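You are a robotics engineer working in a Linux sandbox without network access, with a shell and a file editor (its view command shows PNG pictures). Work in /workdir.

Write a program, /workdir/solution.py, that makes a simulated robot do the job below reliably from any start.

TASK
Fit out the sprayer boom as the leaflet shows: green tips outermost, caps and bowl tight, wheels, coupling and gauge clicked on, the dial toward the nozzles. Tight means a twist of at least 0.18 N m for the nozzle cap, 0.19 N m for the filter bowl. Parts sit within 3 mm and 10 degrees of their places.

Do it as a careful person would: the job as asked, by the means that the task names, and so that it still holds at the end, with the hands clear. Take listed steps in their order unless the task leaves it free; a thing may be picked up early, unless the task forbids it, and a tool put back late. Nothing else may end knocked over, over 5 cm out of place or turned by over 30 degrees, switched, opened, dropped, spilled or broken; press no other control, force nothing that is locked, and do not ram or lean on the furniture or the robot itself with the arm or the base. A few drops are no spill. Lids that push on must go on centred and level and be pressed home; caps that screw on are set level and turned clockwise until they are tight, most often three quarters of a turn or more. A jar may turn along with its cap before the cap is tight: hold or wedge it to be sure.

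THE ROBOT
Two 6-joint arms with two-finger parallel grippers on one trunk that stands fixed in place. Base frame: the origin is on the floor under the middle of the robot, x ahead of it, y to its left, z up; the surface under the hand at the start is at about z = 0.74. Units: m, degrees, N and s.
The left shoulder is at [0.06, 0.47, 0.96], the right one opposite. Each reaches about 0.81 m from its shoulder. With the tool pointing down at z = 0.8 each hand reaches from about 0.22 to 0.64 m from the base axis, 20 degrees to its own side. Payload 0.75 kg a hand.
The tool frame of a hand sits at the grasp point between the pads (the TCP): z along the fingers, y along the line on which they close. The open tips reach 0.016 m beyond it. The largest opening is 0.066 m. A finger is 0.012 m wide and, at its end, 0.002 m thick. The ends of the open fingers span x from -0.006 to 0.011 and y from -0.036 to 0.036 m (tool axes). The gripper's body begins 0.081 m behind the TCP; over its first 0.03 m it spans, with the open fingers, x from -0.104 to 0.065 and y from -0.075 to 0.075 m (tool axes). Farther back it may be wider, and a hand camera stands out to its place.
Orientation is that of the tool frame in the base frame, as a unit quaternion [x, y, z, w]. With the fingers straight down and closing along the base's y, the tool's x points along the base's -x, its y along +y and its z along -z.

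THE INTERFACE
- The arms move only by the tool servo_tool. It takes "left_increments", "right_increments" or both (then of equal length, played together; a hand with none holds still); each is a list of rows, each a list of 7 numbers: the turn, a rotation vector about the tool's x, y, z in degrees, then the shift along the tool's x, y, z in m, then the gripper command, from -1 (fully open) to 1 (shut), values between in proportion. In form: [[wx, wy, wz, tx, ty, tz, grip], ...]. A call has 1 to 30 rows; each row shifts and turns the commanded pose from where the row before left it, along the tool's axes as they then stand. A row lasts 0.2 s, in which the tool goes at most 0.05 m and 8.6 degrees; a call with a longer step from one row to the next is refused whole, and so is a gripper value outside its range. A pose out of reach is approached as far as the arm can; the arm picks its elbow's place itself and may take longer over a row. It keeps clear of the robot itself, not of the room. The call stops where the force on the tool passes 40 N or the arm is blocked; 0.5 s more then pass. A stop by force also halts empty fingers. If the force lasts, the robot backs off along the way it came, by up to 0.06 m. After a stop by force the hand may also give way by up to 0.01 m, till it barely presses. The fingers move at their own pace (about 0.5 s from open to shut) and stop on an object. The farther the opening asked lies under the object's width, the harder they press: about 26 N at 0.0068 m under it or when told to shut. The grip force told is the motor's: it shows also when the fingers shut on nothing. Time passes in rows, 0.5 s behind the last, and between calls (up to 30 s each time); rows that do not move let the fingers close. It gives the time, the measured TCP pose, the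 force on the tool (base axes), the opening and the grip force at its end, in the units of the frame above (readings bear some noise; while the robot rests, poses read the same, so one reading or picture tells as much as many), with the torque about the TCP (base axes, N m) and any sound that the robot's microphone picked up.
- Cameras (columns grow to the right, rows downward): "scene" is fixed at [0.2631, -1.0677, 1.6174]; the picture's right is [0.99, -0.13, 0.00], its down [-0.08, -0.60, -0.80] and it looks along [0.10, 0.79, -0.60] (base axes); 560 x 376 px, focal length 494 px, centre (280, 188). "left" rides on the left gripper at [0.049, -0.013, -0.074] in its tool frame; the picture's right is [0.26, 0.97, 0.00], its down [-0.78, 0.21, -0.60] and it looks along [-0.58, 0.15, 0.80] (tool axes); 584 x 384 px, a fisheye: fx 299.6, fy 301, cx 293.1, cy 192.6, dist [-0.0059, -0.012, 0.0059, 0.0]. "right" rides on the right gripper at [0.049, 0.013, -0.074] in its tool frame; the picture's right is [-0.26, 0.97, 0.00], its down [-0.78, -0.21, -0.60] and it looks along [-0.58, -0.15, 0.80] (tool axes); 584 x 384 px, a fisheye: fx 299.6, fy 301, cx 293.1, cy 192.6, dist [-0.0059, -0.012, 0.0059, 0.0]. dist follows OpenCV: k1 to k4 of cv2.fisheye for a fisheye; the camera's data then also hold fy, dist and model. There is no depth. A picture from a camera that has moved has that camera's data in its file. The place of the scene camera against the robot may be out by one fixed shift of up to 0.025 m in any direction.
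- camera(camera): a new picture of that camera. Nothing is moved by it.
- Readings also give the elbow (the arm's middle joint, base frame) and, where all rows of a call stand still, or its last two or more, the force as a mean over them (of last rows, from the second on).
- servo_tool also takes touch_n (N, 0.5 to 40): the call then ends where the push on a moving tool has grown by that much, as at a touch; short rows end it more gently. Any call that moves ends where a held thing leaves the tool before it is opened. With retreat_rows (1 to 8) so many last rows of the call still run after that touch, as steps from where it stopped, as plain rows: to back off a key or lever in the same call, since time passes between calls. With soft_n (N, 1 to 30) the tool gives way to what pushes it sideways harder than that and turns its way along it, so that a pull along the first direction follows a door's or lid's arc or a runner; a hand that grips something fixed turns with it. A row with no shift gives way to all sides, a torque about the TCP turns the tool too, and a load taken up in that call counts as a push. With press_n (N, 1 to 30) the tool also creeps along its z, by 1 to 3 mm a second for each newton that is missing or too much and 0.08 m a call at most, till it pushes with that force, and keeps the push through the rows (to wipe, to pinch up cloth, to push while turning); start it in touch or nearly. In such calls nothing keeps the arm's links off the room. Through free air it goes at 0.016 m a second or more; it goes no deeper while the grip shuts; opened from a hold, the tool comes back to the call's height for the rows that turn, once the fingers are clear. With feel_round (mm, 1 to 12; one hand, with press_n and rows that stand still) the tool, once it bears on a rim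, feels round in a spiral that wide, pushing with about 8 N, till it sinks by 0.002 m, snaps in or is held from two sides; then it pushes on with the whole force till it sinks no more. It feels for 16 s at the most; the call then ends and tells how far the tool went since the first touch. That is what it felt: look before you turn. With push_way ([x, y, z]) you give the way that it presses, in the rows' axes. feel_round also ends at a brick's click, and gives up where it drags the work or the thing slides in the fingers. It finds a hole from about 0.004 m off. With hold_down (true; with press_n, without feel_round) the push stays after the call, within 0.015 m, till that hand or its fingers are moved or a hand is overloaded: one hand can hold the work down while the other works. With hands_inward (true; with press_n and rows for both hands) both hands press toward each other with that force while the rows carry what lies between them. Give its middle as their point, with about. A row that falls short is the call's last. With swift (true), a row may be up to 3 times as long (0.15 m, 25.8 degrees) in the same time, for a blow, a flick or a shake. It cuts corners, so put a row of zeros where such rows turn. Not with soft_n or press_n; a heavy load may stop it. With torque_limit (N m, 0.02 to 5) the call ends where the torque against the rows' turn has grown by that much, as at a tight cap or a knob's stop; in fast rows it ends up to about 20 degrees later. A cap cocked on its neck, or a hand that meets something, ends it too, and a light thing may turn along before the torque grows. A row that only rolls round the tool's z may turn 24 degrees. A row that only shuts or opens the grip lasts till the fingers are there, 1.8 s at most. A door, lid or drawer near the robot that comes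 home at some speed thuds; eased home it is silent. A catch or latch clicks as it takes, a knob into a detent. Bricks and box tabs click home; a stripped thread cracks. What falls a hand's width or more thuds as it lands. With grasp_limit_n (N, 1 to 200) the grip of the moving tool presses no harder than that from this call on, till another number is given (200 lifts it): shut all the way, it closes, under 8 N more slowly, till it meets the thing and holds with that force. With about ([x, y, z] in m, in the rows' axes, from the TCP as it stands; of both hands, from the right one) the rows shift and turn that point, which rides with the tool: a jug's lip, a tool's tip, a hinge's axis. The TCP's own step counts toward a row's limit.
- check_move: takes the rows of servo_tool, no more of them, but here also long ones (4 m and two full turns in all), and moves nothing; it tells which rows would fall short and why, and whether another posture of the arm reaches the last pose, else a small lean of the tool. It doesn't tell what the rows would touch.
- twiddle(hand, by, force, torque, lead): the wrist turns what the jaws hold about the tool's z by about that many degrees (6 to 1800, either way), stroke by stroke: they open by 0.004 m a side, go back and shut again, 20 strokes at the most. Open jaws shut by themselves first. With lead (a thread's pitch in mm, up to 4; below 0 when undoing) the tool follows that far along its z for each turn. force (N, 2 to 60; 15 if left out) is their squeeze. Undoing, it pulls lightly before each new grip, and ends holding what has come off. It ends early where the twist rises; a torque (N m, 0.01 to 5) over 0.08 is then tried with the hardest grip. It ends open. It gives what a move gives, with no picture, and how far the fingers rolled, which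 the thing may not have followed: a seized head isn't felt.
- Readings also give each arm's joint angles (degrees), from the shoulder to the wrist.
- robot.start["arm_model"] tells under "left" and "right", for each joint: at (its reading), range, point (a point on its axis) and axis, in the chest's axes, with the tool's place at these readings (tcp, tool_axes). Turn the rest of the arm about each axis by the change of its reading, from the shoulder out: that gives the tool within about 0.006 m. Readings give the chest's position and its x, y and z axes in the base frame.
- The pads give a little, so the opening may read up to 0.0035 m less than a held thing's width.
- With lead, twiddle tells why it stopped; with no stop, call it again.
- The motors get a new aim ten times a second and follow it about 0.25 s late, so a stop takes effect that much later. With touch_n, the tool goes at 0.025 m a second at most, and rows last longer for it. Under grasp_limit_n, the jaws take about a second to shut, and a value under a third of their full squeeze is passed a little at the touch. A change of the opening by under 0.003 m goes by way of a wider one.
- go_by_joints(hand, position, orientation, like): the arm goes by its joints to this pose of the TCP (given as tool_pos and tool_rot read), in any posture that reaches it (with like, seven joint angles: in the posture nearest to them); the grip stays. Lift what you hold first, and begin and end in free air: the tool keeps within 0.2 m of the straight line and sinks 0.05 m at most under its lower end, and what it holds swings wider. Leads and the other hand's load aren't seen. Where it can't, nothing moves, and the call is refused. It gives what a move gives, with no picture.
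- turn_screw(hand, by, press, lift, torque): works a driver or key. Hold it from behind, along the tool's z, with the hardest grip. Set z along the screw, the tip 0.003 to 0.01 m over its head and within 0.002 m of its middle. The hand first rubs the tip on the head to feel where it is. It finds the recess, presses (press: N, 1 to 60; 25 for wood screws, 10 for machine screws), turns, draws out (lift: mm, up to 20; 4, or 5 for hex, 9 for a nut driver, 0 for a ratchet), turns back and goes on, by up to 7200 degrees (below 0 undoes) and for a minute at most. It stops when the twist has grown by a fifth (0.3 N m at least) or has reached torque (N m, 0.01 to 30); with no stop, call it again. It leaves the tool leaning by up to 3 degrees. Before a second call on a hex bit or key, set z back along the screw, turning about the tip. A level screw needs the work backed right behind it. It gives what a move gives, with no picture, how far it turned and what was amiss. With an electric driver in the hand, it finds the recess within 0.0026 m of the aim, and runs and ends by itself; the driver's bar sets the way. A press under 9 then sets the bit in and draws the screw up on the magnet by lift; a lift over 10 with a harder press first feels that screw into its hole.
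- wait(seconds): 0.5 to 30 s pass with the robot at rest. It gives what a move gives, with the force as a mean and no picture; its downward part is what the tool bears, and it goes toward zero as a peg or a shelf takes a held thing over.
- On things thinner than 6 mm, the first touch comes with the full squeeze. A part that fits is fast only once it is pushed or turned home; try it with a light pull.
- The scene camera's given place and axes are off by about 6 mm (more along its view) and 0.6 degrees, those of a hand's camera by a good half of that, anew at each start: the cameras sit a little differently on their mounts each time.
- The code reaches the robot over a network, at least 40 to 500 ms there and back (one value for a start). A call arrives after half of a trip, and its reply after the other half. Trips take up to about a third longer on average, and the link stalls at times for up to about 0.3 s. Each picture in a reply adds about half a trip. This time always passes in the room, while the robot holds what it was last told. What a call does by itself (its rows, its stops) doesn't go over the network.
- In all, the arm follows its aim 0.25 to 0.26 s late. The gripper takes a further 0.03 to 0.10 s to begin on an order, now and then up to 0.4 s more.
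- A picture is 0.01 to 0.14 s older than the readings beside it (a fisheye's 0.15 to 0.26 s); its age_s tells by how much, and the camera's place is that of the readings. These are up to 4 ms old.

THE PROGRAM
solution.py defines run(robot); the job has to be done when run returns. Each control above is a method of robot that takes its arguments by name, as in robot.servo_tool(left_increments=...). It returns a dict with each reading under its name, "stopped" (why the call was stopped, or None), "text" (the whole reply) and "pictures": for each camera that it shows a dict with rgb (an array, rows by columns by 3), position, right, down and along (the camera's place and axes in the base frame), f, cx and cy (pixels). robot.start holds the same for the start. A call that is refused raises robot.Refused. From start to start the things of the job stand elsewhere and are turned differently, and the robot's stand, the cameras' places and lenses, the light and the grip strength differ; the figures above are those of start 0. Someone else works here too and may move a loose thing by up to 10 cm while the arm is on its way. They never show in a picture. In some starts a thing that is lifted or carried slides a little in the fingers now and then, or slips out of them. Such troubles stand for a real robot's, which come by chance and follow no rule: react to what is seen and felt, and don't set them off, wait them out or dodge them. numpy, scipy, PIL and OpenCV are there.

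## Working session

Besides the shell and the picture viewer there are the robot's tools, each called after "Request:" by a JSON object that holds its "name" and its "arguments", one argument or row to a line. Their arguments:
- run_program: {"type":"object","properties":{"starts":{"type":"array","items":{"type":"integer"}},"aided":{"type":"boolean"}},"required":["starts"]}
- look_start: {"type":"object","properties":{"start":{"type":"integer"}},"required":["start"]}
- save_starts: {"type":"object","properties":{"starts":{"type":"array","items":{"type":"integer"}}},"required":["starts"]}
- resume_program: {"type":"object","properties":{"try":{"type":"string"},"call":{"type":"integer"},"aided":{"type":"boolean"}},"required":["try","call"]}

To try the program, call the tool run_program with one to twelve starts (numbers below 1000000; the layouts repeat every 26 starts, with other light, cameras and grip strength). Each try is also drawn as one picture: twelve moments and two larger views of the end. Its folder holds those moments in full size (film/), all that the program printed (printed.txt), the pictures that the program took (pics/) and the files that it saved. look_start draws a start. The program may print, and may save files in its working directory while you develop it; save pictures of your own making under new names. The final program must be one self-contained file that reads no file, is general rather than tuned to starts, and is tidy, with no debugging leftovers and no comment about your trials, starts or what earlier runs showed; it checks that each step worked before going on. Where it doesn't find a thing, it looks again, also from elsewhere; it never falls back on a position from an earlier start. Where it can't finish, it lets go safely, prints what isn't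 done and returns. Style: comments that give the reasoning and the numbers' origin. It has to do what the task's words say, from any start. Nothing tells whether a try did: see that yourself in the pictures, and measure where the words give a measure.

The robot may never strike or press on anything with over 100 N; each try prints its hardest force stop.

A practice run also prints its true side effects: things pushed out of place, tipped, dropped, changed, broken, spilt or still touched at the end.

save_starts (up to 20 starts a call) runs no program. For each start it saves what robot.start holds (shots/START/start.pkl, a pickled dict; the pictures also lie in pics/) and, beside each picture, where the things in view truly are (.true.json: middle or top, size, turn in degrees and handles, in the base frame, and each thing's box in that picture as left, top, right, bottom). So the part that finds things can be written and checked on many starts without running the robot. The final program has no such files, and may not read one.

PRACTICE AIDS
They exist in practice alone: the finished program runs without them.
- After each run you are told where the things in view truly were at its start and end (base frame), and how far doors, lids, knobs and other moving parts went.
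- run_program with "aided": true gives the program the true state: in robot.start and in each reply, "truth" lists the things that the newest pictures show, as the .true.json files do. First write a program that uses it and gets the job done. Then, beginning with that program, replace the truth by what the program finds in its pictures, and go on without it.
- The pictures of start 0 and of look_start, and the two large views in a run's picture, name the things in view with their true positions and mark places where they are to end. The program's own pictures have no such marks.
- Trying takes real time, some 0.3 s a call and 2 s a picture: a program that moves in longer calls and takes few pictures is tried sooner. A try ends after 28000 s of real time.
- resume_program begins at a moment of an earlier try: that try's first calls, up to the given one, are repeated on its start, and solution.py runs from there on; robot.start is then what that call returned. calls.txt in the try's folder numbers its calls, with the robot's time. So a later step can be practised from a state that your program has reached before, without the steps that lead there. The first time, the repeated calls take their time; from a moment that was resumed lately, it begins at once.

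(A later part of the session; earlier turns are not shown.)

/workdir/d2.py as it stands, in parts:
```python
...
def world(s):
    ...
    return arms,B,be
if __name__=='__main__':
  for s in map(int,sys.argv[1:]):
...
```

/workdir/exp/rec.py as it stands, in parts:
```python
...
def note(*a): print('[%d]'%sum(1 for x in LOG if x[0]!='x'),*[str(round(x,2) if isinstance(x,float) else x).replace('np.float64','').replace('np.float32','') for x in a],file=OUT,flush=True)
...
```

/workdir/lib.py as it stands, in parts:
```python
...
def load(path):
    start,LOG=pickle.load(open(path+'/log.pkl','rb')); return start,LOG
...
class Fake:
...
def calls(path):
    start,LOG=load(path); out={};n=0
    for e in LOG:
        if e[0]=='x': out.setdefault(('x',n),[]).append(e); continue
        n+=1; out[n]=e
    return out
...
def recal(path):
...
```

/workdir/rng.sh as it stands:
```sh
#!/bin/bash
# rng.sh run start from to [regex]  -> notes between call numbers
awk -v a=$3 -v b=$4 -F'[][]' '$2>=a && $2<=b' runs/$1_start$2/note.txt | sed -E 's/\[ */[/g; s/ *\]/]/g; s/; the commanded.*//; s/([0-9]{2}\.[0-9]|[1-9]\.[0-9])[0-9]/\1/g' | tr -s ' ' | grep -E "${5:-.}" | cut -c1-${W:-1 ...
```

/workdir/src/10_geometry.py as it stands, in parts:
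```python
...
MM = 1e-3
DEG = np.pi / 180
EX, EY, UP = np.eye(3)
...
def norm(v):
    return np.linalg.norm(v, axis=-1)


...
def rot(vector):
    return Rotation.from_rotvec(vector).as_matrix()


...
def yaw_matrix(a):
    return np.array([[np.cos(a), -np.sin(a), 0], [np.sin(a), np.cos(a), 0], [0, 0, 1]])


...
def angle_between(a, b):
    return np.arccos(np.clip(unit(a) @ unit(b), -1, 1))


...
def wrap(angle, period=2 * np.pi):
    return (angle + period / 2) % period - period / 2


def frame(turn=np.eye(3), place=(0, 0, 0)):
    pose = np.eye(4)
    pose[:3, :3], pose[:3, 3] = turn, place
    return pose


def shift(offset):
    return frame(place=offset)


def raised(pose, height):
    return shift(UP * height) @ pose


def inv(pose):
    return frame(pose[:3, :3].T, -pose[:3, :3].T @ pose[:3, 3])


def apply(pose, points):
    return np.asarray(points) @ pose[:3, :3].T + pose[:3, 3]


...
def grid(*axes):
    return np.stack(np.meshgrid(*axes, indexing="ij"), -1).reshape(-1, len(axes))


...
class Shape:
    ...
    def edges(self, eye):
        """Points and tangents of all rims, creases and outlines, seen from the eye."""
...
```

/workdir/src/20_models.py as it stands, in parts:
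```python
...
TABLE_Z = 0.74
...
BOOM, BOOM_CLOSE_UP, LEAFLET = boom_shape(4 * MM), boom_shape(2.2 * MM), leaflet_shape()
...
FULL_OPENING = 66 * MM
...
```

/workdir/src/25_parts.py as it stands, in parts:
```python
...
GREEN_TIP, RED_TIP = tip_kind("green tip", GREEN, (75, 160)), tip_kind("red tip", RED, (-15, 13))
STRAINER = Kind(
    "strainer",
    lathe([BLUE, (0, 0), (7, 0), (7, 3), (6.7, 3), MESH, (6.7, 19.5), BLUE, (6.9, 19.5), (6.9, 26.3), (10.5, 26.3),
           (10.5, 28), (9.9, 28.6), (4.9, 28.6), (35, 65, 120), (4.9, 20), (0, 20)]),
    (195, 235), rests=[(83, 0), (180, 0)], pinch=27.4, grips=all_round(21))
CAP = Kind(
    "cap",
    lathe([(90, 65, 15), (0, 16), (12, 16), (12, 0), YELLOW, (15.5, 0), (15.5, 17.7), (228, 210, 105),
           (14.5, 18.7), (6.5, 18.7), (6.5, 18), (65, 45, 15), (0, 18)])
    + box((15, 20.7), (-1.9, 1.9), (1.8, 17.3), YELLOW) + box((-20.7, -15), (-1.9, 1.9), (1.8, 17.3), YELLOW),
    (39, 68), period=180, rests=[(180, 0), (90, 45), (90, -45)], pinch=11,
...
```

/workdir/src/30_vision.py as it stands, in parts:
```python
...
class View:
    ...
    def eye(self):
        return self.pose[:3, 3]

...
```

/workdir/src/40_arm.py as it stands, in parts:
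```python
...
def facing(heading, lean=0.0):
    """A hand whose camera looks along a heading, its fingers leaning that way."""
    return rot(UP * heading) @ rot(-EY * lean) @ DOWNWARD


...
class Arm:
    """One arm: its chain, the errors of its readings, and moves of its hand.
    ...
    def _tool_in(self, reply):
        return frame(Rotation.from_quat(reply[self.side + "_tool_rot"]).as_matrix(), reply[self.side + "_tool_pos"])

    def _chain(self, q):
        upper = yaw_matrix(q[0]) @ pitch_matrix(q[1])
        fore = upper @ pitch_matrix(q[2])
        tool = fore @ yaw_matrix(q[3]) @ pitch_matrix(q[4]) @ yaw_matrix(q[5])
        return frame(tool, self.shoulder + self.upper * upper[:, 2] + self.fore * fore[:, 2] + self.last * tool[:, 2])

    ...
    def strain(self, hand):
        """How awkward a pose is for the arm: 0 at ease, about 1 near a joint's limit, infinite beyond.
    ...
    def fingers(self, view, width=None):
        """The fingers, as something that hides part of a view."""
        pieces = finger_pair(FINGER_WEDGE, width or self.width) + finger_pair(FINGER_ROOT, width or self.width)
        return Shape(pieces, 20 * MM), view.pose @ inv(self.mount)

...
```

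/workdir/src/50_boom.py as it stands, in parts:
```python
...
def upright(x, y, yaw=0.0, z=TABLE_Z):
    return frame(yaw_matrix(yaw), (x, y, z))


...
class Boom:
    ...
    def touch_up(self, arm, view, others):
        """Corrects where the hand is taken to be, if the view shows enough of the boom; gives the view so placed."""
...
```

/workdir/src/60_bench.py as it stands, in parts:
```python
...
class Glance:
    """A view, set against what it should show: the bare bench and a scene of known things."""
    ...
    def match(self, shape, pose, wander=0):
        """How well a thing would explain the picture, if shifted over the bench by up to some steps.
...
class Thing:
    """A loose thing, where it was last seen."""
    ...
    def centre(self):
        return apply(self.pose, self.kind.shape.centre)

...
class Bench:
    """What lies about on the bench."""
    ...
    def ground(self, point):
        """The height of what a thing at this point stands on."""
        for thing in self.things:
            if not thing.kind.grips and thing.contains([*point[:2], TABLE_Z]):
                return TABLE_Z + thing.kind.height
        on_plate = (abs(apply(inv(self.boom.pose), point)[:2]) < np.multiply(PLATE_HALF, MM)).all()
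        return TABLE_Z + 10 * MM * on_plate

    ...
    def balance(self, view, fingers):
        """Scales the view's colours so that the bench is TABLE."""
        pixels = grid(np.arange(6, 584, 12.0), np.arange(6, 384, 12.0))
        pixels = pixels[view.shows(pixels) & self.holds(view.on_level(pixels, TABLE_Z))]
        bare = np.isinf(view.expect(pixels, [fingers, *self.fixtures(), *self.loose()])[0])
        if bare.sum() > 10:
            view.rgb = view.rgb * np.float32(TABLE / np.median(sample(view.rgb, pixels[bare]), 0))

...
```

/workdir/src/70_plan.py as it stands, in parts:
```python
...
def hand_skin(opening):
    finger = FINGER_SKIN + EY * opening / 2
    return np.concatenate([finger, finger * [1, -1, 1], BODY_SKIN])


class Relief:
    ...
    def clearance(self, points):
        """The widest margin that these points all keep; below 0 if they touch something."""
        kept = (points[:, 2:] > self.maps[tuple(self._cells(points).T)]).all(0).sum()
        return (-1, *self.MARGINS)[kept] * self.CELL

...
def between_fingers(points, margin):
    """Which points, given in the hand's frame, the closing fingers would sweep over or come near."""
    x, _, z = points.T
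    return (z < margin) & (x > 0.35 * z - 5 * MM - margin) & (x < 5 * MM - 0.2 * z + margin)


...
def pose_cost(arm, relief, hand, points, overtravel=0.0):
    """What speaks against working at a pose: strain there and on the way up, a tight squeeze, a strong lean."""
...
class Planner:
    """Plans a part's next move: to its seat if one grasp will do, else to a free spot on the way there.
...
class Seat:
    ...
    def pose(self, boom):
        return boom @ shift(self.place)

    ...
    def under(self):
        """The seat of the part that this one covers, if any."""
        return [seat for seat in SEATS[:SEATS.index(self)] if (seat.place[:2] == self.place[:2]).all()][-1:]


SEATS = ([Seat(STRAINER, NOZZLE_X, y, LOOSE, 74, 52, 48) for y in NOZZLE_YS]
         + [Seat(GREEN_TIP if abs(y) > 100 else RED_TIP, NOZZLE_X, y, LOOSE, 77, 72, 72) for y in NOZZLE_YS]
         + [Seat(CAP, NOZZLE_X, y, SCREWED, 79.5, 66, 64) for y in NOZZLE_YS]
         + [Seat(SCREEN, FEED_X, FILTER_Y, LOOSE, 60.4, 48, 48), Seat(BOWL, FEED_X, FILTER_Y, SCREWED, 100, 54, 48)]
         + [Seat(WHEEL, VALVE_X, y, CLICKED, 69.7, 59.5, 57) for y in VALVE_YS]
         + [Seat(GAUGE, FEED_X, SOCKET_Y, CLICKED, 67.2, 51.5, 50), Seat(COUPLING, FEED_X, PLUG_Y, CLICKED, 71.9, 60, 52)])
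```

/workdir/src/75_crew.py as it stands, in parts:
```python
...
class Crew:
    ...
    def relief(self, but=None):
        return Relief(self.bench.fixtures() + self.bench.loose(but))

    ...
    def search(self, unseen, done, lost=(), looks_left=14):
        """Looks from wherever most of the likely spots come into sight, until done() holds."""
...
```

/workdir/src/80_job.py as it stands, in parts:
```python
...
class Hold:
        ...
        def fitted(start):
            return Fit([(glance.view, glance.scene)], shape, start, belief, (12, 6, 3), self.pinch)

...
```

```bash
cd /workdir && cat > d3.py <<'E'
from d2 import *
def tight(s):
    arms,B,be=world(s)
    th=[t for t in be.things if be.ground(t.centre)==TABLE_Z+10*MM][0]
    for seat in SEATS[:4]: be.fitted[seat]=Thing(STRAINER,seat.pose(B.pose))
    be.things=[t for t in be.things if t.kind is not STRAINER]
    return arms,B,be,th,[x for x in SEATS if x.kind is th.kind][0]
def rescues(self,arm,offsets):
        shape, axis = self.kind.shape, self.start[:3, 2]
        surface = apply(self.start, np.unique(np.concatenate(
            [shape.edges(yaw_matrix(a)[:, 0])[0] for a in np.arange(0, 180, 20) * DEG]), axis=0))
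        leans = [lean for lean in grid(*[np.arange(-63, 64, 7) * DEG] * 2, [0]) if norm(lean) < 65 * DEG]
        for lean, heading in itertools.product(leans, np.arange(0, 360, 10) * DEG):
            turn = rot(lean) @ facing(heading)
            skew = abs(wrap(angle_between(turn[:, 1], axis), 90 * DEG)) / ((7 if self.thing.standing else 22) * DEG)
            if skew > 2 or arm.strain(frame(turn, self.thing.centre)) == np.inf: continue
            for share, depth, off in itertools.product((0.3, 0.5, 0.7, 0.9), (1.5 * MM, 4 * MM),offsets):
                hand = frame(turn, apply(self.start, UP * share * self.kind.height)) @ shift(UP * depth+EX*off*MM)
                points = apply(inv(hand), surface)
                surely, maybe = (points[between_fingers(points, margin), 1] for margin in (-2 * MM, 1.5 * MM))
                if len(surely) and np.ptp(maybe) < FULL_OPENING - 6 * MM:
                    hand, opening = hand @ shift(EY * (maybe.min() + maybe.max()) / 2), np.ptp(maybe) + 5 * MM
                    cost = pose_cost(arm, self.relief, hand, hand_skin(opening))
                    if cost < np.inf:
                        c2= skew ** 2 + (np.ptp(maybe) - np.ptp(surely)) / MM + 2 * MM / depth
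                        yield (round(cost+c2,1),arm.side,'clear',round(self.relief.clearance(apply(hand,hand_skin(opening)))/MM,1),'strain',round(arm.strain(hand),1),'skew',round(skew,1),'lean',round(norm(lean)/DEG),share,depth/MM,off,round(opening/MM,1),round((np.ptp(maybe) - np.ptp(surely)) / MM,1))
if __name__=='__main__':
  for s in map(int,sys.argv[1:]):
    arms,B,be,th,seat=tight(s); pl=Planner(arms,be,th,seat); t=time.time()
    R=sorted(r for a in arms for r in rescues(pl,a,(-3,0,3)))
    print(s,'direct',round(pl.direct.cost,1),'pick',[round(p.costs.min(),1) for p in pl.picks],round(time.time()-t),'s')
    f=lambda r:' '.join(map(str,r))
    print('   0:',f([r for r in R if r[12]==0][0])); print('   *:',f(R[0])); print('   c:',f(max(R,key=lambda r:(r[3],-r[0]))))
E
export OMP_NUM_THREADS=1; (python3 d3.py 1 4 12 > o1.txt &  python3 d3.py 13 16 11 > o2.txt; wait); cat o1.txt o2.txt
```

```text
1 direct 9.6 pick [np.float64(inf), np.float64(7.9)] 14 s
   0: 3.3 right clear 3.0 strain 0.0 skew 0.1 lean 22 0.7 1.5 0 16.8 0.0
   *: 1.5 right clear 4.5 strain 0.0 skew 0.1 lean 22 0.9 4.0 3 16.8 0.0
   c: 1.5 right clear 4.5 strain 0.0 skew 0.1 lean 22 0.9 4.0 3 16.8 0.0
4 direct inf pick [np.float64(inf), np.float64(inf)] 14 s
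   0: 6.6 left clear 3.0 strain 0.7 skew 1.7 lean 14 0.9 4.0 0 17.8 0.6
   *: 3.8 left clear 3.0 strain 0.7 skew 0.7 lean 14 0.9 4.0 -3 17.3 0.3
   c: 5.9 left clear 4.5 strain 0.5 skew 1.3 lean 10 0.9 1.5 3 17.2 1.4
12 direct inf pick [np.float64(inf), np.float64(inf)] 14 s
   0: 5.4 right clear 3.0 strain 0.8 skew 1.2 lean 14 0.9 4.0 0 17.6 0.4
   *: 4.0 left clear 3.0 strain 0.9 skew 0.6 lean 16 0.9 4.0 -3 17.2 0.4
   c: 5.4 right clear 4.5 strain 1.2 skew 1.0 lean 14 0.9 1.5 0 17.1 1.1
13 direct inf pick [np.float64(inf), np.float64(inf)] 16 s
   0: 12.3 right clear 1.5 strain 0.4 skew 1.9 lean 14 0.9 4.0 0 18.0 0.7
   *: 10.0 right clear 1.5 strain 0.3 skew 1.2 lean 10 0.9 4.0 -3 17.5 0.6
   c: 10.0 right clear 1.5 strain 0.3 skew 1.2 lean 10 0.9 4.0 -3 17.5 0.6
16 direct inf pick [np.float64(inf), np.float64(inf)] 47 sTraceback (most recent call last):
  File "/workdir/d3.py", line 33, in <module>
    print('   0:',f([r for r in R if r[12]==0][0])); print('   *:',f(R[0])); print('   c:',f(max(R,key=lambda r:(r[3],-r[0]))))
                    ~~~~~~~~~~~~~~~~~~~~~~~~~~^^^
IndexError: list index out of range
```

```bash
cd /workdir && cat > d4.py <<'E'
from d3 import *
from scipy.optimize import minimize
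from scipy.spatial import cKDTree
for s in map(int,sys.argv[1:]):
    arms,B,be,th,seat=tight(s); be.fitted={}
    if not th.standing: th.pose=upright(*th.centre[:2],0,TABLE_Z+10*MM)
    pl=Planner(arms,be,th,seat); t=time.time()
    R=sorted(r for a in arms for r in rescues(pl,a,(-3,0,3)))
    print(s,'direct',round(pl.direct.cost,1),'pick',[round(p.costs.min(),1) for p in pl.picks],round(time.time()-t),'s')
    f=lambda r:' '.join(map(str,r))
    if R: print('   0:',f([r for r in R if r[12]==0][0])); print('   *:',f(R[0])); print('   c:',f(max(R,key=lambda r:(r[3],-r[0]))))
E
export OMP_NUM_THREADS=1; (python3 d4.py 4 12 > o1.txt &  python3 d4.py 13 11 > o2.txt; wait); cat o1.txt o2.txt; W=220 ./rng.sh 013 16 170 215 'pick|settle|TROUBLE|SEAT|moved|shut|!'
```

```text
4 direct inf pick [np.float64(inf), np.float64(inf)] 15 s
   0: 6.6 left clear 3.0 strain 0.7 skew 1.7 lean 14 0.9 4.0 0 17.8 0.6
   *: 3.8 left clear 3.0 strain 0.7 skew 0.7 lean 14 0.9 4.0 -3 17.3 0.3
   c: 4.3 left clear 4.5 strain 0.5 skew 1.3 lean 10 0.9 4.0 3 17.7 0.7
12 direct inf pick [np.float64(inf), np.float64(inf)] 12 s
   0: 5.3 right clear 3.0 strain 0.6 skew 1.3 lean 10 0.9 4.0 0 17.5 0.7
   *: 4.0 left clear 3.0 strain 0.9 skew 0.6 lean 16 0.9 4.0 -3 17.2 0.4
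   c: 5.0 right clear 4.5 strain 1.2 skew 1.3 lean 10 0.9 4.0 3 17.7 0.7
13 direct 20.9 pick [np.float64(20.0), np.float64(inf)] 15 s
   0: 9.7 left clear 1.5 strain 0.4 skew 0.3 lean 29 0.9 1.5 0 16.8 0.2
   *: 6.4 right clear 3.0 strain 0.3 skew 1.2 lean 10 0.9 1.5 -3 17.1 1.5
   c: 6.4 right clear 3.0 strain 0.3 skew 1.2 lean 10 0.9 1.5 -3 17.1 1.5
11 direct 8.1 pick [np.float64(7.7), np.float64(inf)] 15 s
   0: 2.2 left clear 4.5 strain 0.6 skew 0.2 lean 20 0.9 4.0 0 16.9 0.1
   *: 2.2 left clear 4.5 strain 0.6 skew 0.2 lean 20 0.9 4.0 0 16.9 0.1
   c: 5.8 left clear 9.0 strain 0.2 skew 1.5 lean 25 0.9 1.5 0 17.5 1.4
[171] SEAT red tip at 50 mm along the boom 1 t 397.6
[171] pick red tip [0.54 0.42 0.75] left direct 0.5 pitch 18 lean 18 open 19.8
[176] moved [0.7 2.4 -0.12] [-0.2 0.06 -0.] tilt 0 TRUE [1.4 -2. 0.3] z[0. 22.] tilt 0 yaw 93
[177] settle [-0.73 -0.01 0.14] [0.3 -0.4 1.5]
[178] settle [0.65 -0.74 -0.57] [-2. 0.4 1.8]
[179] shut 10.5 32.9 pinch [-0.5 0.73 -3.4]
[191] SEAT red tip at -50 mm along the boom 1 t 441.7
[191] pick red tip [0.47 -0. 0.76] right rescue 18.9 pitch 31 lean 31 open 17.5
[196] moved [-1.3 -2.9 10.6] [-92.3 43.4 16.2] tilt 101 TRUE [-1.2 -8.3 2.6] z[10. 32.] tilt 0 yaw -25
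[196] TROUBLE no hand gets at the red tip
[196] SEAT red tip at -50 mm along the boom 2 t 472.7
[202] moved [1.3 2.6 -10.8] [96.9 -30.1 -4.5] tilt 0 TRUE [0.1 -0.4 0.1] z[10. 32.] tilt 0 yaw -25
[202] pick red tip [0.47 -0. 0.76] left rescue 20.5 pitch 10 lean 10 open 17.6
[206] moved [-0.35 0.21 0.06] [0.12 0.06 0.] tilt 0 TRUE [0.4 -0.6 0.1] z[10. 32.] tilt 0 yaw -25
[207] settle [-0.65 3.2 2.5] [-5.6 6.8 0.7]
[208] settle [0.57 -0.66 -1.2] [3.9 -5.7 -3.1]
[209] settle [1.6 -1.0 -1.6] [0.6 -0.8 1.1]
[210] settle [0.47 0.61 1.] [-0.7 0.3 3.4]
[211] shut 10.9 33.3 pinch [-0.49 -1.0 -4.9]
```

```bash
cd /workdir && W=220 ./rng.sh 013 13 194 204 'pick|settle|TROUBLE|SEAT|moved|shut|!'; W=220 ./rng.sh 013 38 272 310 'pick|settle|TROUBLE|SEAT|moved|shut|!|held'; cat > d5.py <<'E'
from lib import *
for s,ns in ((13,range(198,202)),(38,range(281,286))):
    path=f'runs/013_start{s}'; C=calls(path); start=load(path)[0]
    for n in ns:
        if C[n][0]=='servo_tool':
            side='left' if 'left_increments' in C[n][1] else 'right'; a=Arm(Fake(start),side); a.tool=a._tool_in(C[n][2])
            print(s,n,len(C[n][1][side+'_increments']),a.angles/DEG,C[n][2][side+'_joint angles'],round(a.lean_limit/DEG,1))
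E
python3 d5.py
```

```text
[195] SEAT strainer at -150 mm along the boom 1 t 437.8
[195] pick strainer [0.63 0.13 0.75] left direct 2.6 pitch 24 lean 24 open 29.0
[199] moved [-1.4 3.3 -0.16] [-0.02 -0.15 0.] tilt 1 TRUE [-4.1 4.9 1.2] z[0. 29.] tilt 0 yaw -152
[200] settle [-4.4 -1.2 -5.0] [7.9 -5.3 -1.4]
[201] settle [4.4 -0.04 4.9] [-4.5 1.8 0.4]
[202] TROUBLE the left hand has met something
[202] SEAT strainer at -150 mm along the boom 2 t 458.0
[202] pick strainer [0.63 0.14 0.75] left direct 3.4 pitch 36 lean 36 open 29.0
[272] SEAT green tip at -150 mm along the boom 1 t 619.6
[272] pick green tip [0.58 0.01 0.75] left relay 0 5.6 pitch 36 lean 36 open 19.8
[278] moved [-4.1 -2.7 10.4] [-35.1 97.2 5.3] tilt 103 TRUE [-2.7 3.1 0.5] z[-8. 25.] tilt 107 yaw -91
[278] pick green tip [0.59 0.01 0.75] left rescue 22.2 pitch 99 lean 38 open 28.6
[282] moved [-0.37 0.29 0.57] [-2.1 4.6 -0.79] tilt 108 TRUE [-2.1 3.1 0.8] z[-8. 25.] tilt 107 yaw -91
[283] settle [-0.22 -0.25 -1.0] [-6.6 4.6 1.7]
[284] settle [16.5 6.2 -13.6] [-6.4 3.7 0.8]
[285] settle [19.8 8.3 -17.8] [8.9 -5.3 -2.3]
[286] TROUBLE the left hand has met something
[286] SEAT green tip at -150 mm along the boom 2 t 678.1
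[286] pick green tip [0.59 0.01 0.75] left rescue 34.9 pitch 104 lean 38 open 28.6
[290] moved [0.08 0.03 0.13] [0.04 -0.17 -0.07] tilt 108 TRUE [-2.2 3.1 0.7] z[-8. 25.] tilt 107 yaw -91
[291] settle [2.8 -0.06 -1.7] [1.2 -0.7 1.1]
[292] settle [-0.62 1.7 -0.01] [-6.3 4.9 1.3]
[293] settle [1.3 1.8 -0.23] [-7.2 5.1 2.3]
[294] settle [1.3 1.7 -0.26] [-5. 1.6 3.6]
[295] settle [1.0 1.8 -0.35] [-6.7 4.7 2.8]
[296] settle [2. -1.4 -0.95] [4.4 -2.7 -3.]
[297] shut 20.2 33.6 pinch [-2.1 2.0 -0.68]
[301] settle [2.0 -1.2 0.51] [-0.7 3.4 2.8]
[302] settle [1.2 -0.71 0.38] [-1.5 4. 1.5]
[307] pick green tip [0.35 0.1 0.75] left relay 39 8.6 pitch 90 lean 19 open 19.8
13 198 18 [-30.51  72.14  31.34   0.55  53.47   2.58] [30.5, 60.8, 0.0, 42.8, -0.6, 53.4, -2.6] 81.2
13 200 5 [-30.5   71.6   33.82   0.29  51.03   3.2 ] [30.5, 60.3, 0.0, 45.2, -0.3, 51.1, -3.3] 81.2
13 201 2 [-30.44  72.41  34.45   0.57  50.48   3.2 ] [30.4, 61.0, 0.0, 46.0, -0.5, 50.4, -3.4] 81.2
38 281 27 [ -34.57   75.07   31.87  -29.4    44.41 -161.35] [34.6, 63.8, 0.0, 43.2, 29.5, 44.3, 161.2] 81.2
38 283 5 [ -33.33   79.05   26.66  -32.68   49.01 -160.37] [33.3, 67.7, 0.0, 38.1, 32.7, 48.8, 160.3] 81.2
38 284 7 [ -33.29   80.44   24.53  -33.49   48.18 -159.77] [33.3, 69.2, 0.0, 35.9, 33.6, 48.1, 159.6] 81.2
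38 285 8 [ -33.22   79.63   25.28  -34.07   47.97 -159.15] [33.3, 68.3, 0.0, 36.7, 34.0, 47.8, 159.2] 81.2
```

```bash
cd /workdir && cat > d6.py <<'E'
import re,sys
run=sys.argv[1]
for s in sys.argv[2:]:
    L=open(f'runs/{run}_start{s}/note.txt').read().split('\n'); cur=None; out=[]; gf=[]
    for l in L:
        if ' SEAT ' in l:
            if cur and len(cur)>1: out.append(cur)
            cur=[l.split('SEAT ')[1].split(' mm')[0].replace('filter ','').replace(' at ','')+l[:l.index(']')+1]] if ('cap' in l or 'bowl' in l) else None
        elif cur is not None:
            if ' step ' in l: cur.append('%d'%round(100*float(re.search(r'twist (\S+)',l).group(1))))
            elif ' yaw ' in l and 'held' not in l and 'moved' not in l and 'REVIEW' not in l:
                m=re.search(r'tilt \d+ yaw (\S+)',l); cur.append('|%s|'%(m.group(1) if m else '?'))
            elif ' regrip ' in l and not cur[-1].startswith('|'): cur.append('|')
            elif 'REVIEW' in l:
                m=re.search(r'tilt \d+ yaw (\S+)',l); cur.append('=%s'%(m.group(1) if m else '?'))
            elif 'TROUBLE' in l: cur.append('T!')
            elif ' shut ' in l: gf.append(float(l.split()[3]))
    print('start',s,'grip',min(gf),max(gf))
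    for c in out: print('  ',c[0],' '.join(c[1:][-15:]))
E
python3 d6.py 013 27 30 31 38 43 44 28 6 13 14 15 16
```

```text
start 27 grip 32.4 33.7
   cap150[362] 1 3 1 |-54| -6 -1 2 1 6 6 36 |-131| 9 40 =-132
   cap50[416] 1 6 5 |12| 1 1 -2 -5 -7 -5 18 52 |-73| T! =-72
   cap50[506] |-72| 36 |-73| 32 =-73
   cap-50[531] 4 -4 1 -3 -1 |-5| 0 10 7 2 3 36 |-74| 52 =-76
   cap-150[603] -4 -4 1 0 1 |161| 3 3 5 -1 -1 31 |92| 47 =89
   bowl42[702] 0 1 4 -4 -7 -4 3 3 1 |70| 13 26 |45| 47 =37
start 30 grip 28.2 29.5
   cap150[304] 1 0 0 3 |-149| -1 0 0 -1 2 11 55 |135| 47 =134
   cap50[358] 1 -2 -3 -1 |-90| 2 0 -2 -1 0 -1 30 |-172| 50 =-176
   cap-50[409] T!
   cap-50[414] -3 5 0 2 0 |-3| 1 0 -1 1 0 38 |-73| 35 =-75
   cap-150[495] -1 -2 6 1 |175| 0 -2 0 1 -1 4 48 |97| 28 =97
   bowl42[595] 0 0 |12| 4 3 1 1 -4 -6 -1 15 31 |-91| 65 =-100
start 31 grip 32.2 33.6
   cap150[386] 0 -2 -1 2 3 |15| -6 0 1 -3 3 25 |-53| 47 =-55
   cap50[440] -1 2 -1 1 -5 |129| 1 -2 5 2 -2 42 |59| 33 =58
   cap-50[490] 0 3 -2 -2 5 2 -1 1 |-89| -4 1 43 |-123| 55 =-125
   cap-150[558] 2 -2 -1 1 |-88| 2 3 1 2 -3 7 38 |-164| 42 =-165
   bowl42[680] |10| 0 -2 0 -3 -1 2 3 1 3 17 33 |-122| 51 =-126
start 38 grip 32.5 33.9
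   cap150[359] 4 -3 0 1 |43| 2 2 -4 -5 0 0 53 |-36| 44 =-37
   cap50[411] 3 1 0 1 -5 |118| 7 -2 -6 2 5 46 |48| 66 =47
   cap-50[463] 1 -3 -3 1 0 |175| -3 -2 1 5 7 33 |106| 46 =103
   cap-150[519] -3 -3 -2 2 0 |176| 3 1 2 4 -2 23 |106| 55 =102
   bowl42[616] 1 3 |128| 3 -5 -2 -2 -2 -3 2 7 23 |27| 32 =16
start 43 grip 24.2 25.6
   cap150[219] 1 -1 1 3 0 |43| 6 -5 0 -1 2 32 |-26| 29 =-27
   cap50[273] 4 0 0 -2 4 |3| 4 -5 -4 2 -1 29 |-66| 48 =-69
   cap-50[325] -2 2 1 -1 |-55| 3 -1 1 2 -4 0 38 |-137| 27 =-137
   cap-150[379] |-163| 6 2 -1 -5 -10 -8 5 5 6 2 52 |80| 30 =80
   bowl42[468] 5 7 -3 |99| 5 4 -1 -4 -1 7 20 26 |4| 56 =4
start 44 grip 31.0 32.9
   cap150[391] 1 |173| -2 2 1 -3 1 2 1 1 -3 30 |56| 32 =54
   cap50[451] -1 -3 0 2 |-148| 4 3 2 -5 2 15 23 |143| 45 =140
   cap-50[506] -1 4 3 1 -4 |32| 2 5 0 1 1 24 |-37| 47 =-39
   cap-150[583] -3 2 1 0 1 |6| 1 11 1 8 3 22 |-62| 22 =-61
   bowl42[681] -1 |8| 3 1 5 4 1 1 -5 -3 12 26 |-106| 54 =-114
start 28 grip 32.3 33.4
   cap150[400] 0 1 3 0 2 |125| -5 1 2 -1 6 37 |56| 54 =56
   cap50[455] 8 1 -2 -2 3 |-178| 4 2 1 0 1 37 |113| 40 =112
   cap-50[507] 1 0 3 -3 -2 |159| 4 4 3 -4 -3 40 |95| 34 =95
   cap-150[568] -1 -4 2 2 2 |-62| 3 2 1 -5 -4 28 |-130| 41 =-132
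   bowl42[663] |132| 5 -1 3 4 -5 -2 10 19 |34| 34 |26| 18 51 =24
start 6 grip 30.3 31.7
   cap150[279] 5 0 0 3 3 |43| 3 0 -2 0 -2 29 |-26| 39 =-27
   cap50[331] 2 1 -1 3 0 |29| 0 -1 1 0 35 |-26| 5 43 =-27
   cap-50[394] -3 -6 0 -1 |-75| 4 5 0 7 4 -3 24 |-158| 43 =-161
   cap-150[473] 3 4 4 -2 0 |75| -1 -2 0 -4 5 34 |5| 41 =4
   bowl42[564] 6 2 1 |177| 1 -2 3 0 1 -1 18 28 |84| 63 =78
start 13 grip 32.3 33.7
   cap150[370] 2 -1 -5 -7 2 |-176| 3 4 1 -4 3 39 |115| 48 =114
   cap50[423] 2 0 0 0 -1 |170| 4 -2 1 2 0 55 |99| 55 =99
   cap-150[475] -3 3 1 -2 -1 -6 -1 3 2 1 0 31 |-50| 45 =-53
   bowl42[555] -2 0 1 0 2 -2 2 -2 -1 3 10 22 |-131| 35 =-141
start 14 grip 21.6 22.6
   cap150[253] 2 6 1 0 0 |125| 3 0 -3 -4 3 24 |58| 35 =56
   cap50[307] 4 3 -2 0 5 -4 3 2 -3 4 0 33 |39| 41 =37
   cap-50[372] |-148| 0 0 -4 -4 -6 -1 2 2 5 20 39 |91| 29 =92
   cap-150[435] -2 -1 1 -1 0 6 -3 6 3 10 31 |-41| 15 30 =-42
   bowl42[538] -1 10 3 |-25| -2 -4 -6 0 -3 4 15 36 |-116| 63 =-121
start 15 grip 32.3 33.5
   cap150[363] 0 -1 0 -3 |-27| 2 -2 5 6 -4 20 27 |-101| 48 =-102
   cap50[415] T! =-102 =-102
   cap50[447] 3 -2 |-80| 4 2 -3 1 5 -5 -1 18 30 |-180| 48 =179
   cap-50[498] 2 -1 3 0 3 |-45| 7 0 -1 5 -3 25 |-112| 42 =-114
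   cap-150[574] -5 -1 2 7 |8| -4 -3 -1 -3 0 9 38 |-67| 33 =-67
   bowl42[672] -2 -2 1 0 0 0 -1 |0| 0 0 9 23 |-50| 36 =-61
start 16 grip 32.1 33.8
   cap150[283] 3 5 0 1 -1 |32| -3 1 4 -2 -2 43 |-38| 52 =-41
   cap50[337] 2 -3 0 1 -2 |-98| -4 4 1 6 -1 39 |-170| 57 =-172
   cap-50[390] 1 -1 0 4 1 |30| -6 -3 3 5 -3 52 |-40| 66 =-41
   cap-150[439] 2 -1 -8 -6 -3 |176| -2 1 -2 3 0 48 |106| 53 =104
   bowl42[537] -2 5 0 3 |-153| 2 0 3 -5 -4 -4 22 |125| 34 =114
```

```bash
cd /workdir && for s in 27 31 38 44 15; do n=$(grep -m1 'slid too far' runs/013_start$s/note.txt | sed -E 's/\[([0-9]+).*/\1/'); echo "== $s"; W=190 ./rng.sh 013 $s $((n-22)) $((n+14)) 'pick|TROUBLE|SEAT|held' | sed -E 's/TRUE \[[^]]*\] z\[[^]]*\]//; s/dfoot \[[^]]*\]//; s/ yaw.*//' | tail -7; done
```

```text
== 27
[104] held 0.53 w 19.5 pinch [-1.2 0.27 -5.0]  drot [-0.02 -0.74 -0.06]  tilt 1
[106] held 0.58 w 19.5 pinch [-0.69 0.27 -5.9]  drot [0.3 0.54 -0.11]  tilt 2
[116] held 0.52 w 19.5 pinch [-0.88 0.28 -5.5]  drot [-0.44 -3.8 0.14]  tilt 3
[116] TROUBLE the strainer has slid too far in the fingers
[118] held 0.51 w 19.5 pinch [-0.95 0.28 -5.1]  drot [-0.06 -0.52 -0.08]  tilt 1
[130] SEAT strainer at -50 mm along the boom 2 t 315.3
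[130] pick strainer [0.3 -0.01 0.75] right direct 0.9 pitch 0 lean 0 open 29.0
== 31
[158] held 0.52 w 19.5 pinch [-1.6 0.45 -6.7]  drot [-0.08 0.72 -0.04]  tilt 1
[160] held 0.53 w 19.2 pinch [-1.0 0.43 -6.4]  drot [0.14 1.1 -0.05]  tilt 0
[169] held 0.51 w 19.2 pinch [-1.3 0.7 -6.1]  drot [-3.1 -18.9 -0.93]  tilt 19
[169] TROUBLE the strainer has slid too far in the fingers
[172] held 0.51 w 19.2 pinch [-0.75 0.62 -6.8]  drot [-0.48 -1.2 -0.01]  tilt 1
[182] SEAT strainer at -150 mm along the boom 2 t 463.1
[182] pick strainer [0.3 -0.07 0.75] right direct 0.9 pitch 0 lean 0 open 29.0
== 38
[89] held 0.55 w 19.6 pinch [-1.1 0.07 -6.4]  drot [0.84 -0.78 -0.49]  tilt 1
[91] held 0.55 w 19.6 pinch [-0.74 -0.06 -6.8]  drot [0.11 0.96 0.16]  tilt 2
[101] held 0.52 w 19.6 pinch [-0.93 0.05 -6.3]  drot [-0.6 -5.0 0.41]  tilt 5
[101] TROUBLE the strainer has slid too far in the fingers
[103] held 0.51 w 19.6 pinch [-0.97 0.06 -5.9]  drot [-0. -0.68 -0.04]  tilt 1
[115] SEAT strainer at -50 mm along the boom 2 t 273.1
[115] pick strainer [0.31 0.07 0.75] right direct 1.0 pitch 12 lean 11 open 29.0
== 44
[104] held 0.5 w 19.5 pinch [0.49 0.5 -8.1]  drot [-0.76 -0.9 0.34]  tilt 0
[106] held 0.48 w 19.5 pinch [0.46 0.53 -8.0]  drot [0.31 -0.03 0.2]  tilt 1
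[117] held 0.47 w 19.5 pinch [0.56 0.37 -8.5]  drot [-0.4 -5.9 -0.23]  tilt 5
[117] TROUBLE the strainer has slid too far in the fingers
[119] held 0.57 w 19.2 pinch [0.32 0.6 -7.9]  drot [-1.2 -0.62 0.17]  tilt 1
[129] SEAT strainer at 50 mm along the boom 2 t 329.1
[129] pick strainer [0.32 0. 0.75] right direct 0.9 pitch 0 lean 0 open 29.0
== 15
[415] pick cap [0.34 0.11 0.75] right direct 1.1 pitch 24 lean 24 open 39.0
[426] held 0.63 w 29.3 pinch [0.85 -0.23 -3.7]  drot [-0.22 -3.3 -2.5]  tilt 1
[428] held 0.5 w 29.3 pinch [1.2 -0.2 -4.8]  drot [-0.57 6.7 3.]  tilt 4
[430] held 0.57 w 29.3 pinch [1.3 -0.13 -4.4]  drot [0.61 -6.3 -2.5]  tilt 4
[432] held 0.52 w 29.3 pinch [1.3 -0.18 -4.9]  drot [-0.46 6.4 2.7]  tilt 4
[432] TROUBLE the cap has slid too far in the fingers
[434] held 0.55 w 29.3 pinch [0.79 -0.37 -3.9]  drot [-0.09 -4.1 -1.0]  tilt 4
```

```bash
cd /workdir && W=150 ./rng.sh 013 27 106 116 | sed -E 's/ z\[[^]]*\]//; s/dfoot \[[^]]*\]//; s/ yaw.*//; s/ w [0-9.]*$//'; W=150 ./rng.sh 013 44 106 117 | sed -E 's/ z\[[^]]*\]//; s/dfoot \[[^]]*\]//; s/ yaw.*//; s/ w [0-9.]*$//' | grep -v slid; cat > d7.py <<'E'
import re,sys,collections
import numpy as np
run=sys.argv[1]; S=collections.defaultdict(list)
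for s in sys.argv[2:]:
    L=open(f'runs/{run}_start{s}/note.txt').read().split('\n'); kind=None; cur=None
    for l in L:
        if ' SEAT ' in l: kind=l.split('SEAT ')[1].split(' at ')[0].split()[-1]; cur=None
        if '  over foot' in l:
            v=np.array([float(x) for x in re.search(r'foot \[([^]]*)\]',l).group(1).split()])
            if cur is None or cur['done']: cur=dict(s=s,stirs=0,fail=0,done=0); S[kind].append(cur)
            cur['off']=np.hypot(*v[:2])
        elif cur and not cur['done']:
            if '  stir ' in l: cur['stirs']+=1
            if '  held ' in l: cur['fail']=cur['done']=1
            if '  bear ' in l or ' step ' in l or 'REVIEW' in l: cur['done']=1
for k,v in S.items(): print(k,len(v),'stirred',sum(c['stirs']>0 for c in v),'failed',[(c['s'],round(float(c['off']),1)) for c in v if c['fail']],'off mean/max',np.round([np.mean([c['off'] for c in v]),max(c['off'] for c in v)],1))
E
python3 d7.py 013 27 30 31 38 43 44 28 6 13 14 15 16
```

```text
[106] boom 0.58 535 [-0.16 -0.93 0.06] [0.12 0.14 0.1]
[106] slid? 0.58 0.55 0.98
[106] held 0.58 w 19.5 pinch [-0.69 0.27 -5.9]  drot [0.3 0.54 -0.11] TRUE [2.5 4.5 -0.1] tilt 2
[107] over foot [0.56 -0.36 33.2] goal 32.7 F [5.4, -8.4, -2.1]
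[108] over foot [-0.25 -1.0 30.3] goal 29.6 F [-0.7, 1.4, 1.0]
[109] push foot [0.53 -1.0 20.9] goal 22.3 F [4.0, -5.6, 0.1]
[110] push foot [0.87 -1.1 16.0] goal 12.9 F [1.2, -2.7, 0.7]
[111] push foot [0.41 -1.2 11.2] goal 8.0 F [1.3, -1.5, 1.8]
[112] push foot [0.74 -1.2 7.6] goal 3.2 F [-3.4, 5.6, 4.6]
[113] stir foot [0.05 0.18 7.1] goal 7.6 F [8.7, -11.8, -0.2]
[114] push foot [0.38 -0.34 7.] goal 2.0 F [-0.8, 2.8, 11.1]
[116] boom 0.61 551 [-0.24 0.29 -0.13] [-0.02 -0.02 0.01]
[116] slid? 0.52 0.52 1.0
[116] held 0.52 w 19.5 pinch [-0.88 0.28 -5.5]  drot [-0.44 -3.8 0.14] TRUE [2.6 4.5 0.5] tilt 3
[116] TROUBLE the strainer has slid too far in the fingers
[106] boom 0.57 780 [0.08 -0.08 1.0] [-0.09 -0.07 -0.03]
[106] held 0.48 w 19.5 pinch [0.46 0.53 -8.0]  drot [0.31 -0.03 0.2] TRUE [3.4 5.8 1.1] tilt 1
[107] over foot [0.5 -0.32 31.8] goal 31.9 F [-0.4, 0.4, 1.2]
[108] over foot [-0.04 -0.8 29.3] goal 29.1 F [1.4, -2.2, 1.6]
[109] push foot [1.2 -1.3 23.1] goal 21.3 F [3.2, -3.7, 2.9]
[110] push foot [1.5 -1.0 19.7] goal 15.1 F [3.2, -3.0, 2.5]
[111] stir foot [-0.77 2.2 12.9] goal 19.7 F [9.7, -14.2, -2.1]
[112] push foot [0.7 0.67 8.5] goal 4.9 F [-0.8, 2.2, 5.0]
[113] push foot [1.1 0.45 8.2] goal 2.0 F [-3.7, 6.6, 8.7]
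[114] stir foot [0.58 0.98 8.2] goal 8.2 F [9.0, -11.2, 0.7]
[115] push foot [1.2 0.44 8.2] goal 2.0 F [-1.6, 2.8, 5.9]
[117] boom 0.56 764 [-0.07 0.1 -0.13] [0.01 -0.02 0.03]
[117] held 0.47 w 19.5 pinch [0.56 0.37 -8.5]  drot [-0.4 -5.9 -0.23] TRUE [3.9 5.4 0.3] tilt 5
strainer 70 stirred 32 failed [('27', 1.1), ('31', 0.8), ('38', 1.6), ('44', 0.3), ('44', 1.3), ('44', 0.8), ('28', 1.2), ('28', 1.6), ('28', 0.3), ('28', 2.5), ('28', 0.6), ('28', 0.5), ('28', 1.2), ('28', 1.7), ('13', 0.8), ('13', 1.7), ('13', 1.7), ('13', 0.8), ('13', 1.4), ('15', 1.2), ('15', 0.1)] off mean/max [1.1 2.9]
tip 49 stirred 14 failed [('28', 1.3), ('14', 0.9)] off mean/max [1.  2.2]
cap 47 stirred 24 failed [] off mean/max [1.2 2.3]
screen 12 stirred 1 failed [] off mean/max [1.2 1.9]
bowl 13 stirred 7 failed [('14', 2.5)] off mean/max [1.3 2.5]
wheel 24 stirred 11 failed [] off mean/max [1.2 2.5]
gauge 13 stirred 7 failed [] off mean/max [0.9 1.5]
coupling 12 stirred 8 failed [] off mean/max [0.9 2.7]
```

```bash
cd /workdir && cat > d8.py <<'E'
import re,sys,collections
import numpy as np
run=sys.argv[1]
vec=lambda t,l: np.array([float(x) for x in re.search(t+r' \[([^]]*)\]',l).group(1).split()])
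for s in sys.argv[2:]:
    L=open(f'runs/{run}_start{s}/note.txt').read().split('\n'); kind=None; cur=None; held=None
    for l in L:
        if ' SEAT ' in l: kind=l.split('SEAT ')[1].split(' at ')[0].split()[-1]; cur=None
        if '  over foot' in l: cur=[]
        elif cur is not None:
            if '  stir ' in l or '  push ' in l: cur.append(('s' if 'stir' in l else '')+'%.0f'%vec('foot',l)[2])
            if '  held ' in l:
                t=lambda l:(re.search(r'tilt (\d+)',l) or [0,'?'])[1]
                print(s,l.split()[0],kind,' '.join(cur),'| pinch',vec('pinch',held)[2],'tilt',t(held),'->',t(l),'drot',vec('drot',l)[1]); cur=None
            if '  bear ' in l or ' step ' in l or 'REVIEW' in l: cur=None
        if '  held ' in l: held=l
E
python3 d8.py 013 27 30 31 38 43 44 28 6 13 14 15 16
```

```text
27 [116] strainer 21 16 11 8 s7 7 | pinch -5.97 tilt 2 -> 3 drot -3.82
31 [169] strainer 25 s18 15 s15 15 | pinch -6.46 tilt 0 -> 19 drot -18.92
38 [101] strainer 20 14 9 9 s8 8 | pinch -6.8 tilt 2 -> 5 drot -5.03
44 [93] strainer 24 19 14 9 9 s9 9 | pinch -8.54 tilt 2 -> 1 drot -1.06
44 [104] strainer 20 12 9 s9 9 | pinch -8.45 tilt 2 -> 0 drot -0.9
44 [117] strainer 23 20 s13 8 8 s8 8 | pinch -8.06 tilt 1 -> 5 drot -5.9
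28 [110] strainer 24 24 s24 23 | pinch -5.92 tilt 1 -> 6 drot 0.1
28 [124] strainer 25 25 s19 12 8 8 s8 8 | pinch -7.51 tilt 1 -> 1 drot -1.09
28 [136] strainer 24 17 10 8 s8 8 | pinch -7.71 tilt 1 -> 6 drot -0.17
28 [146] strainer 25 25 s25 25 | pinch -7.99 tilt 2 -> 2 drot -0.11
28 [207] strainer 21 10 8 s8 8 | pinch -6.16 tilt 1 -> 5 drot 4.43
28 [219] strainer 24 18 11 8 s8 8 | pinch -6.56 tilt 1 -> 4 drot -3.55
28 [231] strainer 24 16 10 8 s8 8 | pinch -6.47 tilt 0 -> 1 drot -0.07
28 [244] strainer 24 24 s16 8 8 s8 8 | pinch -6.37 tilt 0 -> 0 drot 0.33
28 [346] tip 4 4 s4 4 | pinch -3.29 tilt 4 -> 1 drot 0.05
13 [125] strainer 23 17 9 8 s7 7 | pinch -7.65 tilt 3 -> 1 drot -0.78
13 [137] strainer 22 15 7 7 s7 7 | pinch -7.25 tilt 0 -> 1 drot -0.35
13 [149] strainer 23 16 8 8 s7 7 | pinch -7.51 tilt 1 -> 0 drot 0.02
13 [161] strainer 23 15 8 8 s7 7 | pinch -7.74 tilt 1 -> 1 drot 0.64
13 [225] strainer 24 17 10 7 s7 7 | pinch -5.59 tilt 2 -> 4 drot -4.08
14 [156] tip 5 s4 4 | pinch -2.89 tilt 3 -> 1 drot 2.61
14 [588] bowl 50 s43 39 36 s30 25 19 16 | pinch -4.15 tilt 1 -> 1 drot 0.46
15 [112] strainer 24 s22 22 s22 22 | pinch -2.67 tilt 14 -> 23 drot -16.53
15 [122] strainer 21 21 s20 19 | pinch -2.24 tilt 31 -> 38 drot -0.98
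```

```bash
cd /workdir && W=170 ./rng.sh 013 27 440 505 'regrip|shut|yaw|TROUBLE|settle' | sed -E 's/ z\[[^]]*\]//; s/dfoot \[[^]]*\]//' | tail -14;  W=170 ./rng.sh 013 27 480 500 'step' | tail -3; W=170 ./rng.sh 013 15 96 190 'pick|held|TROUBLE|REVIEW|shut|heard' | sed -E 's/TRUE \[[^]]*\] z\[[^]]*\]//; s/dfoot \[[^]]*\]//; s/ yaw.*//'
```

```text
[456] shut 29.5 32.5 pinch [0.19 -0. -4.0]
[469] yaw -80 TRUE [2.8 3.5 -1.4] tilt 0 yaw 83
[471] regrip -18 friction [0.12 0.06 0.04]
[472] settle [-1.9 0.38 -1.1] [3.4 -5.2 -2.]
[473] shut 30.1 33.4 pinch [0.19 -0. -4.0]
[482] yaw -152 TRUE [2.8 3.5 -2.3] tilt 0 yaw 12
[484] regrip -66 friction [0.12 0.12 0.08]
[485] settle [0.36 1.6 0.51] [-5.2 8.9 0.7]
[486] shut 30.1 32.6 pinch [0.19 -0. -4.0]
[497] yaw -224 TRUE [2.8 3.5 -4.3] tilt 0 yaw -73
[499] regrip -54 friction [0.03 0.06 0.09]
[500] settle [-0.07 0.05 0.06] [2.5 -5.4 -2.2]
[501] shut 38.1 33.1 pinch [0.19 -0. -4.0]
[501] TROUBLE the cap is not in the hand as it should be
[492] step 6 372 twist -0.05 T 0.06 0.06 F [0.6 -0.6 0.5] w 30.1 drift [1.1 -0.11 -0.91]
[493] step 18 372 twist 0.18 T 0.25 0.25 F [-3.5 2.8 2.2] w 29.8 drift [0.9 0.63 -0.71]
[494] step 30 372 twist 0.52 T 0.6 0.58 F [-4.7 4.7 3.2] w 29.5 drift [0.99 2.3 -0.81]
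[99] shut 19.4 33.2 pinch [-0.42 0.1 -3.9]
[101] held 0.42 w 19.4 pinch [-1.3 -0.28 -3.5]  drot [1.5 -0.96 0.32]  tilt 2
[103] held 0.29 w 18.6 pinch [-1.7 -0.19 -2.6]  drot [0.06 -0.36 -0.34]  tilt 14
[112] held 0.35 w 18.2 pinch [-2.8 -0.13 -3.1]  drot [-0.8 -16.5 0.74]  tilt 23
[114] held 0.39 w 18.2 pinch [-2.3 -0.03 -2.2]  drot [1.3 -1.8 -5.3]  tilt 31
[122] held 0.36 w 18.2 pinch [-2.0 -0.36 -2.1]  drot [1.6 -0.98 -5.7]  tilt 38
[124] held 0.37 w 18.2 pinch [-2.1 -0.21 -2.5]  drot [-0.34 1.8 1.2]  tilt 39
[138] REVIEW strainer at -50 mm along the boom 2 none home False fast True TRUE none
[146] pick strainer [0.31 0.44 0.75] left relay 0 3.1 pitch 6 lean 6 open 29.0
[154] shut 19.8 33.0 pinch [0.14 0.55 -3.7]
[156] held 0.41 w 19.8 pinch [-0.2 -0.11 -2.6]  drot [0.24 -0.32 -3.7]  tilt 1
[158] held 0.37 w 19.8 pinch [-0.67 0.02 -1.9]  drot [0.19 0.06 -1.7]  tilt 1
[164] pick strainer [0.32 -0.01 0.75] right direct 0.9 pitch 0 lean 0 open 29.0
[173] shut 19.8 32.8 pinch [0.34 -0.38 -3.7]
[175] held 0.42 w 19.8 pinch [-0.43 -0.24 -3.6]  drot [-0.52 -0.41 0.06]  tilt 1
[177] held 0.42 w 19.8 pinch [-0.33 -0.38 -3.8]  drot [-0.72 0.88 -0.03]  tilt 1
[189] REVIEW strainer at -50 mm along the boom 1 (array([0.08, -0.07, -0.55]), 1) home True fast True  tilt 0
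[189] pick strainer [0.49 -0.1 0.76] right rescue 11.5 pitch 89 lean 10 open 18.9
```

```bash
cd /workdir && cat > d9.py <<'E'
from lib import *
for s in map(int,sys.argv[1:]):
    path=f'runs/013_start{s}'; arms,B,V=recal(path); be=Bench(B); o=[]; seat=None
    for l in open(path+'/note.txt'):
        if ' SEAT ' in l: seat=[x for x in SEATS if x.name in l][0]; first=True
        if '     yaw ' in l and seat.kind is CAP and first:
            first=False; n=int(l[1:l.index(']')]); arm,v=V[n]; arm.touch_up=np.eye(4); arm.tool=arm._chain(v.angles); arm.reply={arm.side+'_width':52*MM}
            cap=raised(seat.pose(B.pose),2*MM); be.balance(v,arm.fingers(v)); v=B.touch_up(arm,v,[(CAP.shape,cap)]); u=seat.under[0]
            g=Glance(v,[arm.fingers(v),(BOOM,B.pose),(CAP.shape,cap)])
            m=g.match(u.kind.shape,u.pose(B.pose),2); w=g.match((RED_TIP if u.kind is GREEN_TIP else GREEN_TIP).shape,u.pose(B.pose),2)
            o.append('%d %s %.2f/%.2f (%.2f)'%(n,u.kind.name[0],m[1],m[2],w[1]))
    print(s,' | '.join(o))
E
export OMP_NUM_THREADS=1; (python3 d9.py 27 30 31 38 43 44 > o1.txt &  python3 d9.py 28 6 13 14 15 16 > o2.txt; wait); cat o1.txt o2.txt
```

```text
27 392 g 0.22/0.50 (-0.49) | 440 r -0.42/0.36 (-0.57) | 515 r -0.35/0.41 (-0.45) | 581 r 0.17/0.51 (-0.61) | 656 g 0.19/0.49 (-0.53)
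30 334 g 0.19/0.51 (-0.51) | 387 r 0.26/0.50 (-0.66) | 471 r 0.26/0.50 (-0.69) | 549 g 0.19/0.52 (-0.51)
31 418 g 0.14/0.55 (-0.47) | 469 r 0.35/0.51 (-0.66) | 514 r 0.36/0.48 (-0.66) | 620 g 0.24/0.52 (-0.52)
38 388 g 0.21/0.53 (-0.44) | 440 r 0.31/0.50 (-0.65) | 496 r 0.23/0.53 (-0.62) | 570 g 0.33/0.52 (-0.48)
43 250 g 0.06/0.50 (-0.52) | 302 r 0.33/0.51 (-0.67) | 356 r 0.38/0.48 (-0.47) | 407 g 0.08/0.47 (-0.20)
44 425 g 0.06/0.48 (-0.32) | 483 r 0.27/0.53 (-0.71) | 561 r 0.22/0.52 (-0.58) | 639 g 0.16/0.51 (-0.53)
28 434 g 0.05/0.43 (-0.49) | 485 r 0.29/0.50 (-0.57) | 534 r 0.34/0.46 (-0.67) | 620 g 0.14/0.50 (-0.39)
6 309 g 0.09/0.51 (-0.47) | 358 r 0.44/0.46 (-0.68) | 449 r 0.20/0.53 (-0.63) | 520 g 0.14/0.50 (-0.55)
13 401 g 0.19/0.49 (-0.50) | 453 r 0.33/0.51 (-0.68) | 507 g 0.20/0.48 (-0.55)
14 285 g 0.18/0.52 (-0.45) | 338 r 0.41/0.52 (-0.64) | 397 r 0.43/0.58 (-0.51) | 484 g 0.21/0.53 (-0.51)
15 393 g 0.23/0.51 (-0.51) | 474 r 0.28/0.50 (-0.68) | 552 r 0.40/0.51 (-0.64) | 627 g 0.16/0.51 (-0.52)
16 315 g 0.15/0.52 (-0.50) | 369 r 0.29/0.51 (-0.70) | 418 r 0.31/0.50 (-0.69) | 494 g 0.23/0.52 (-0.50)
```

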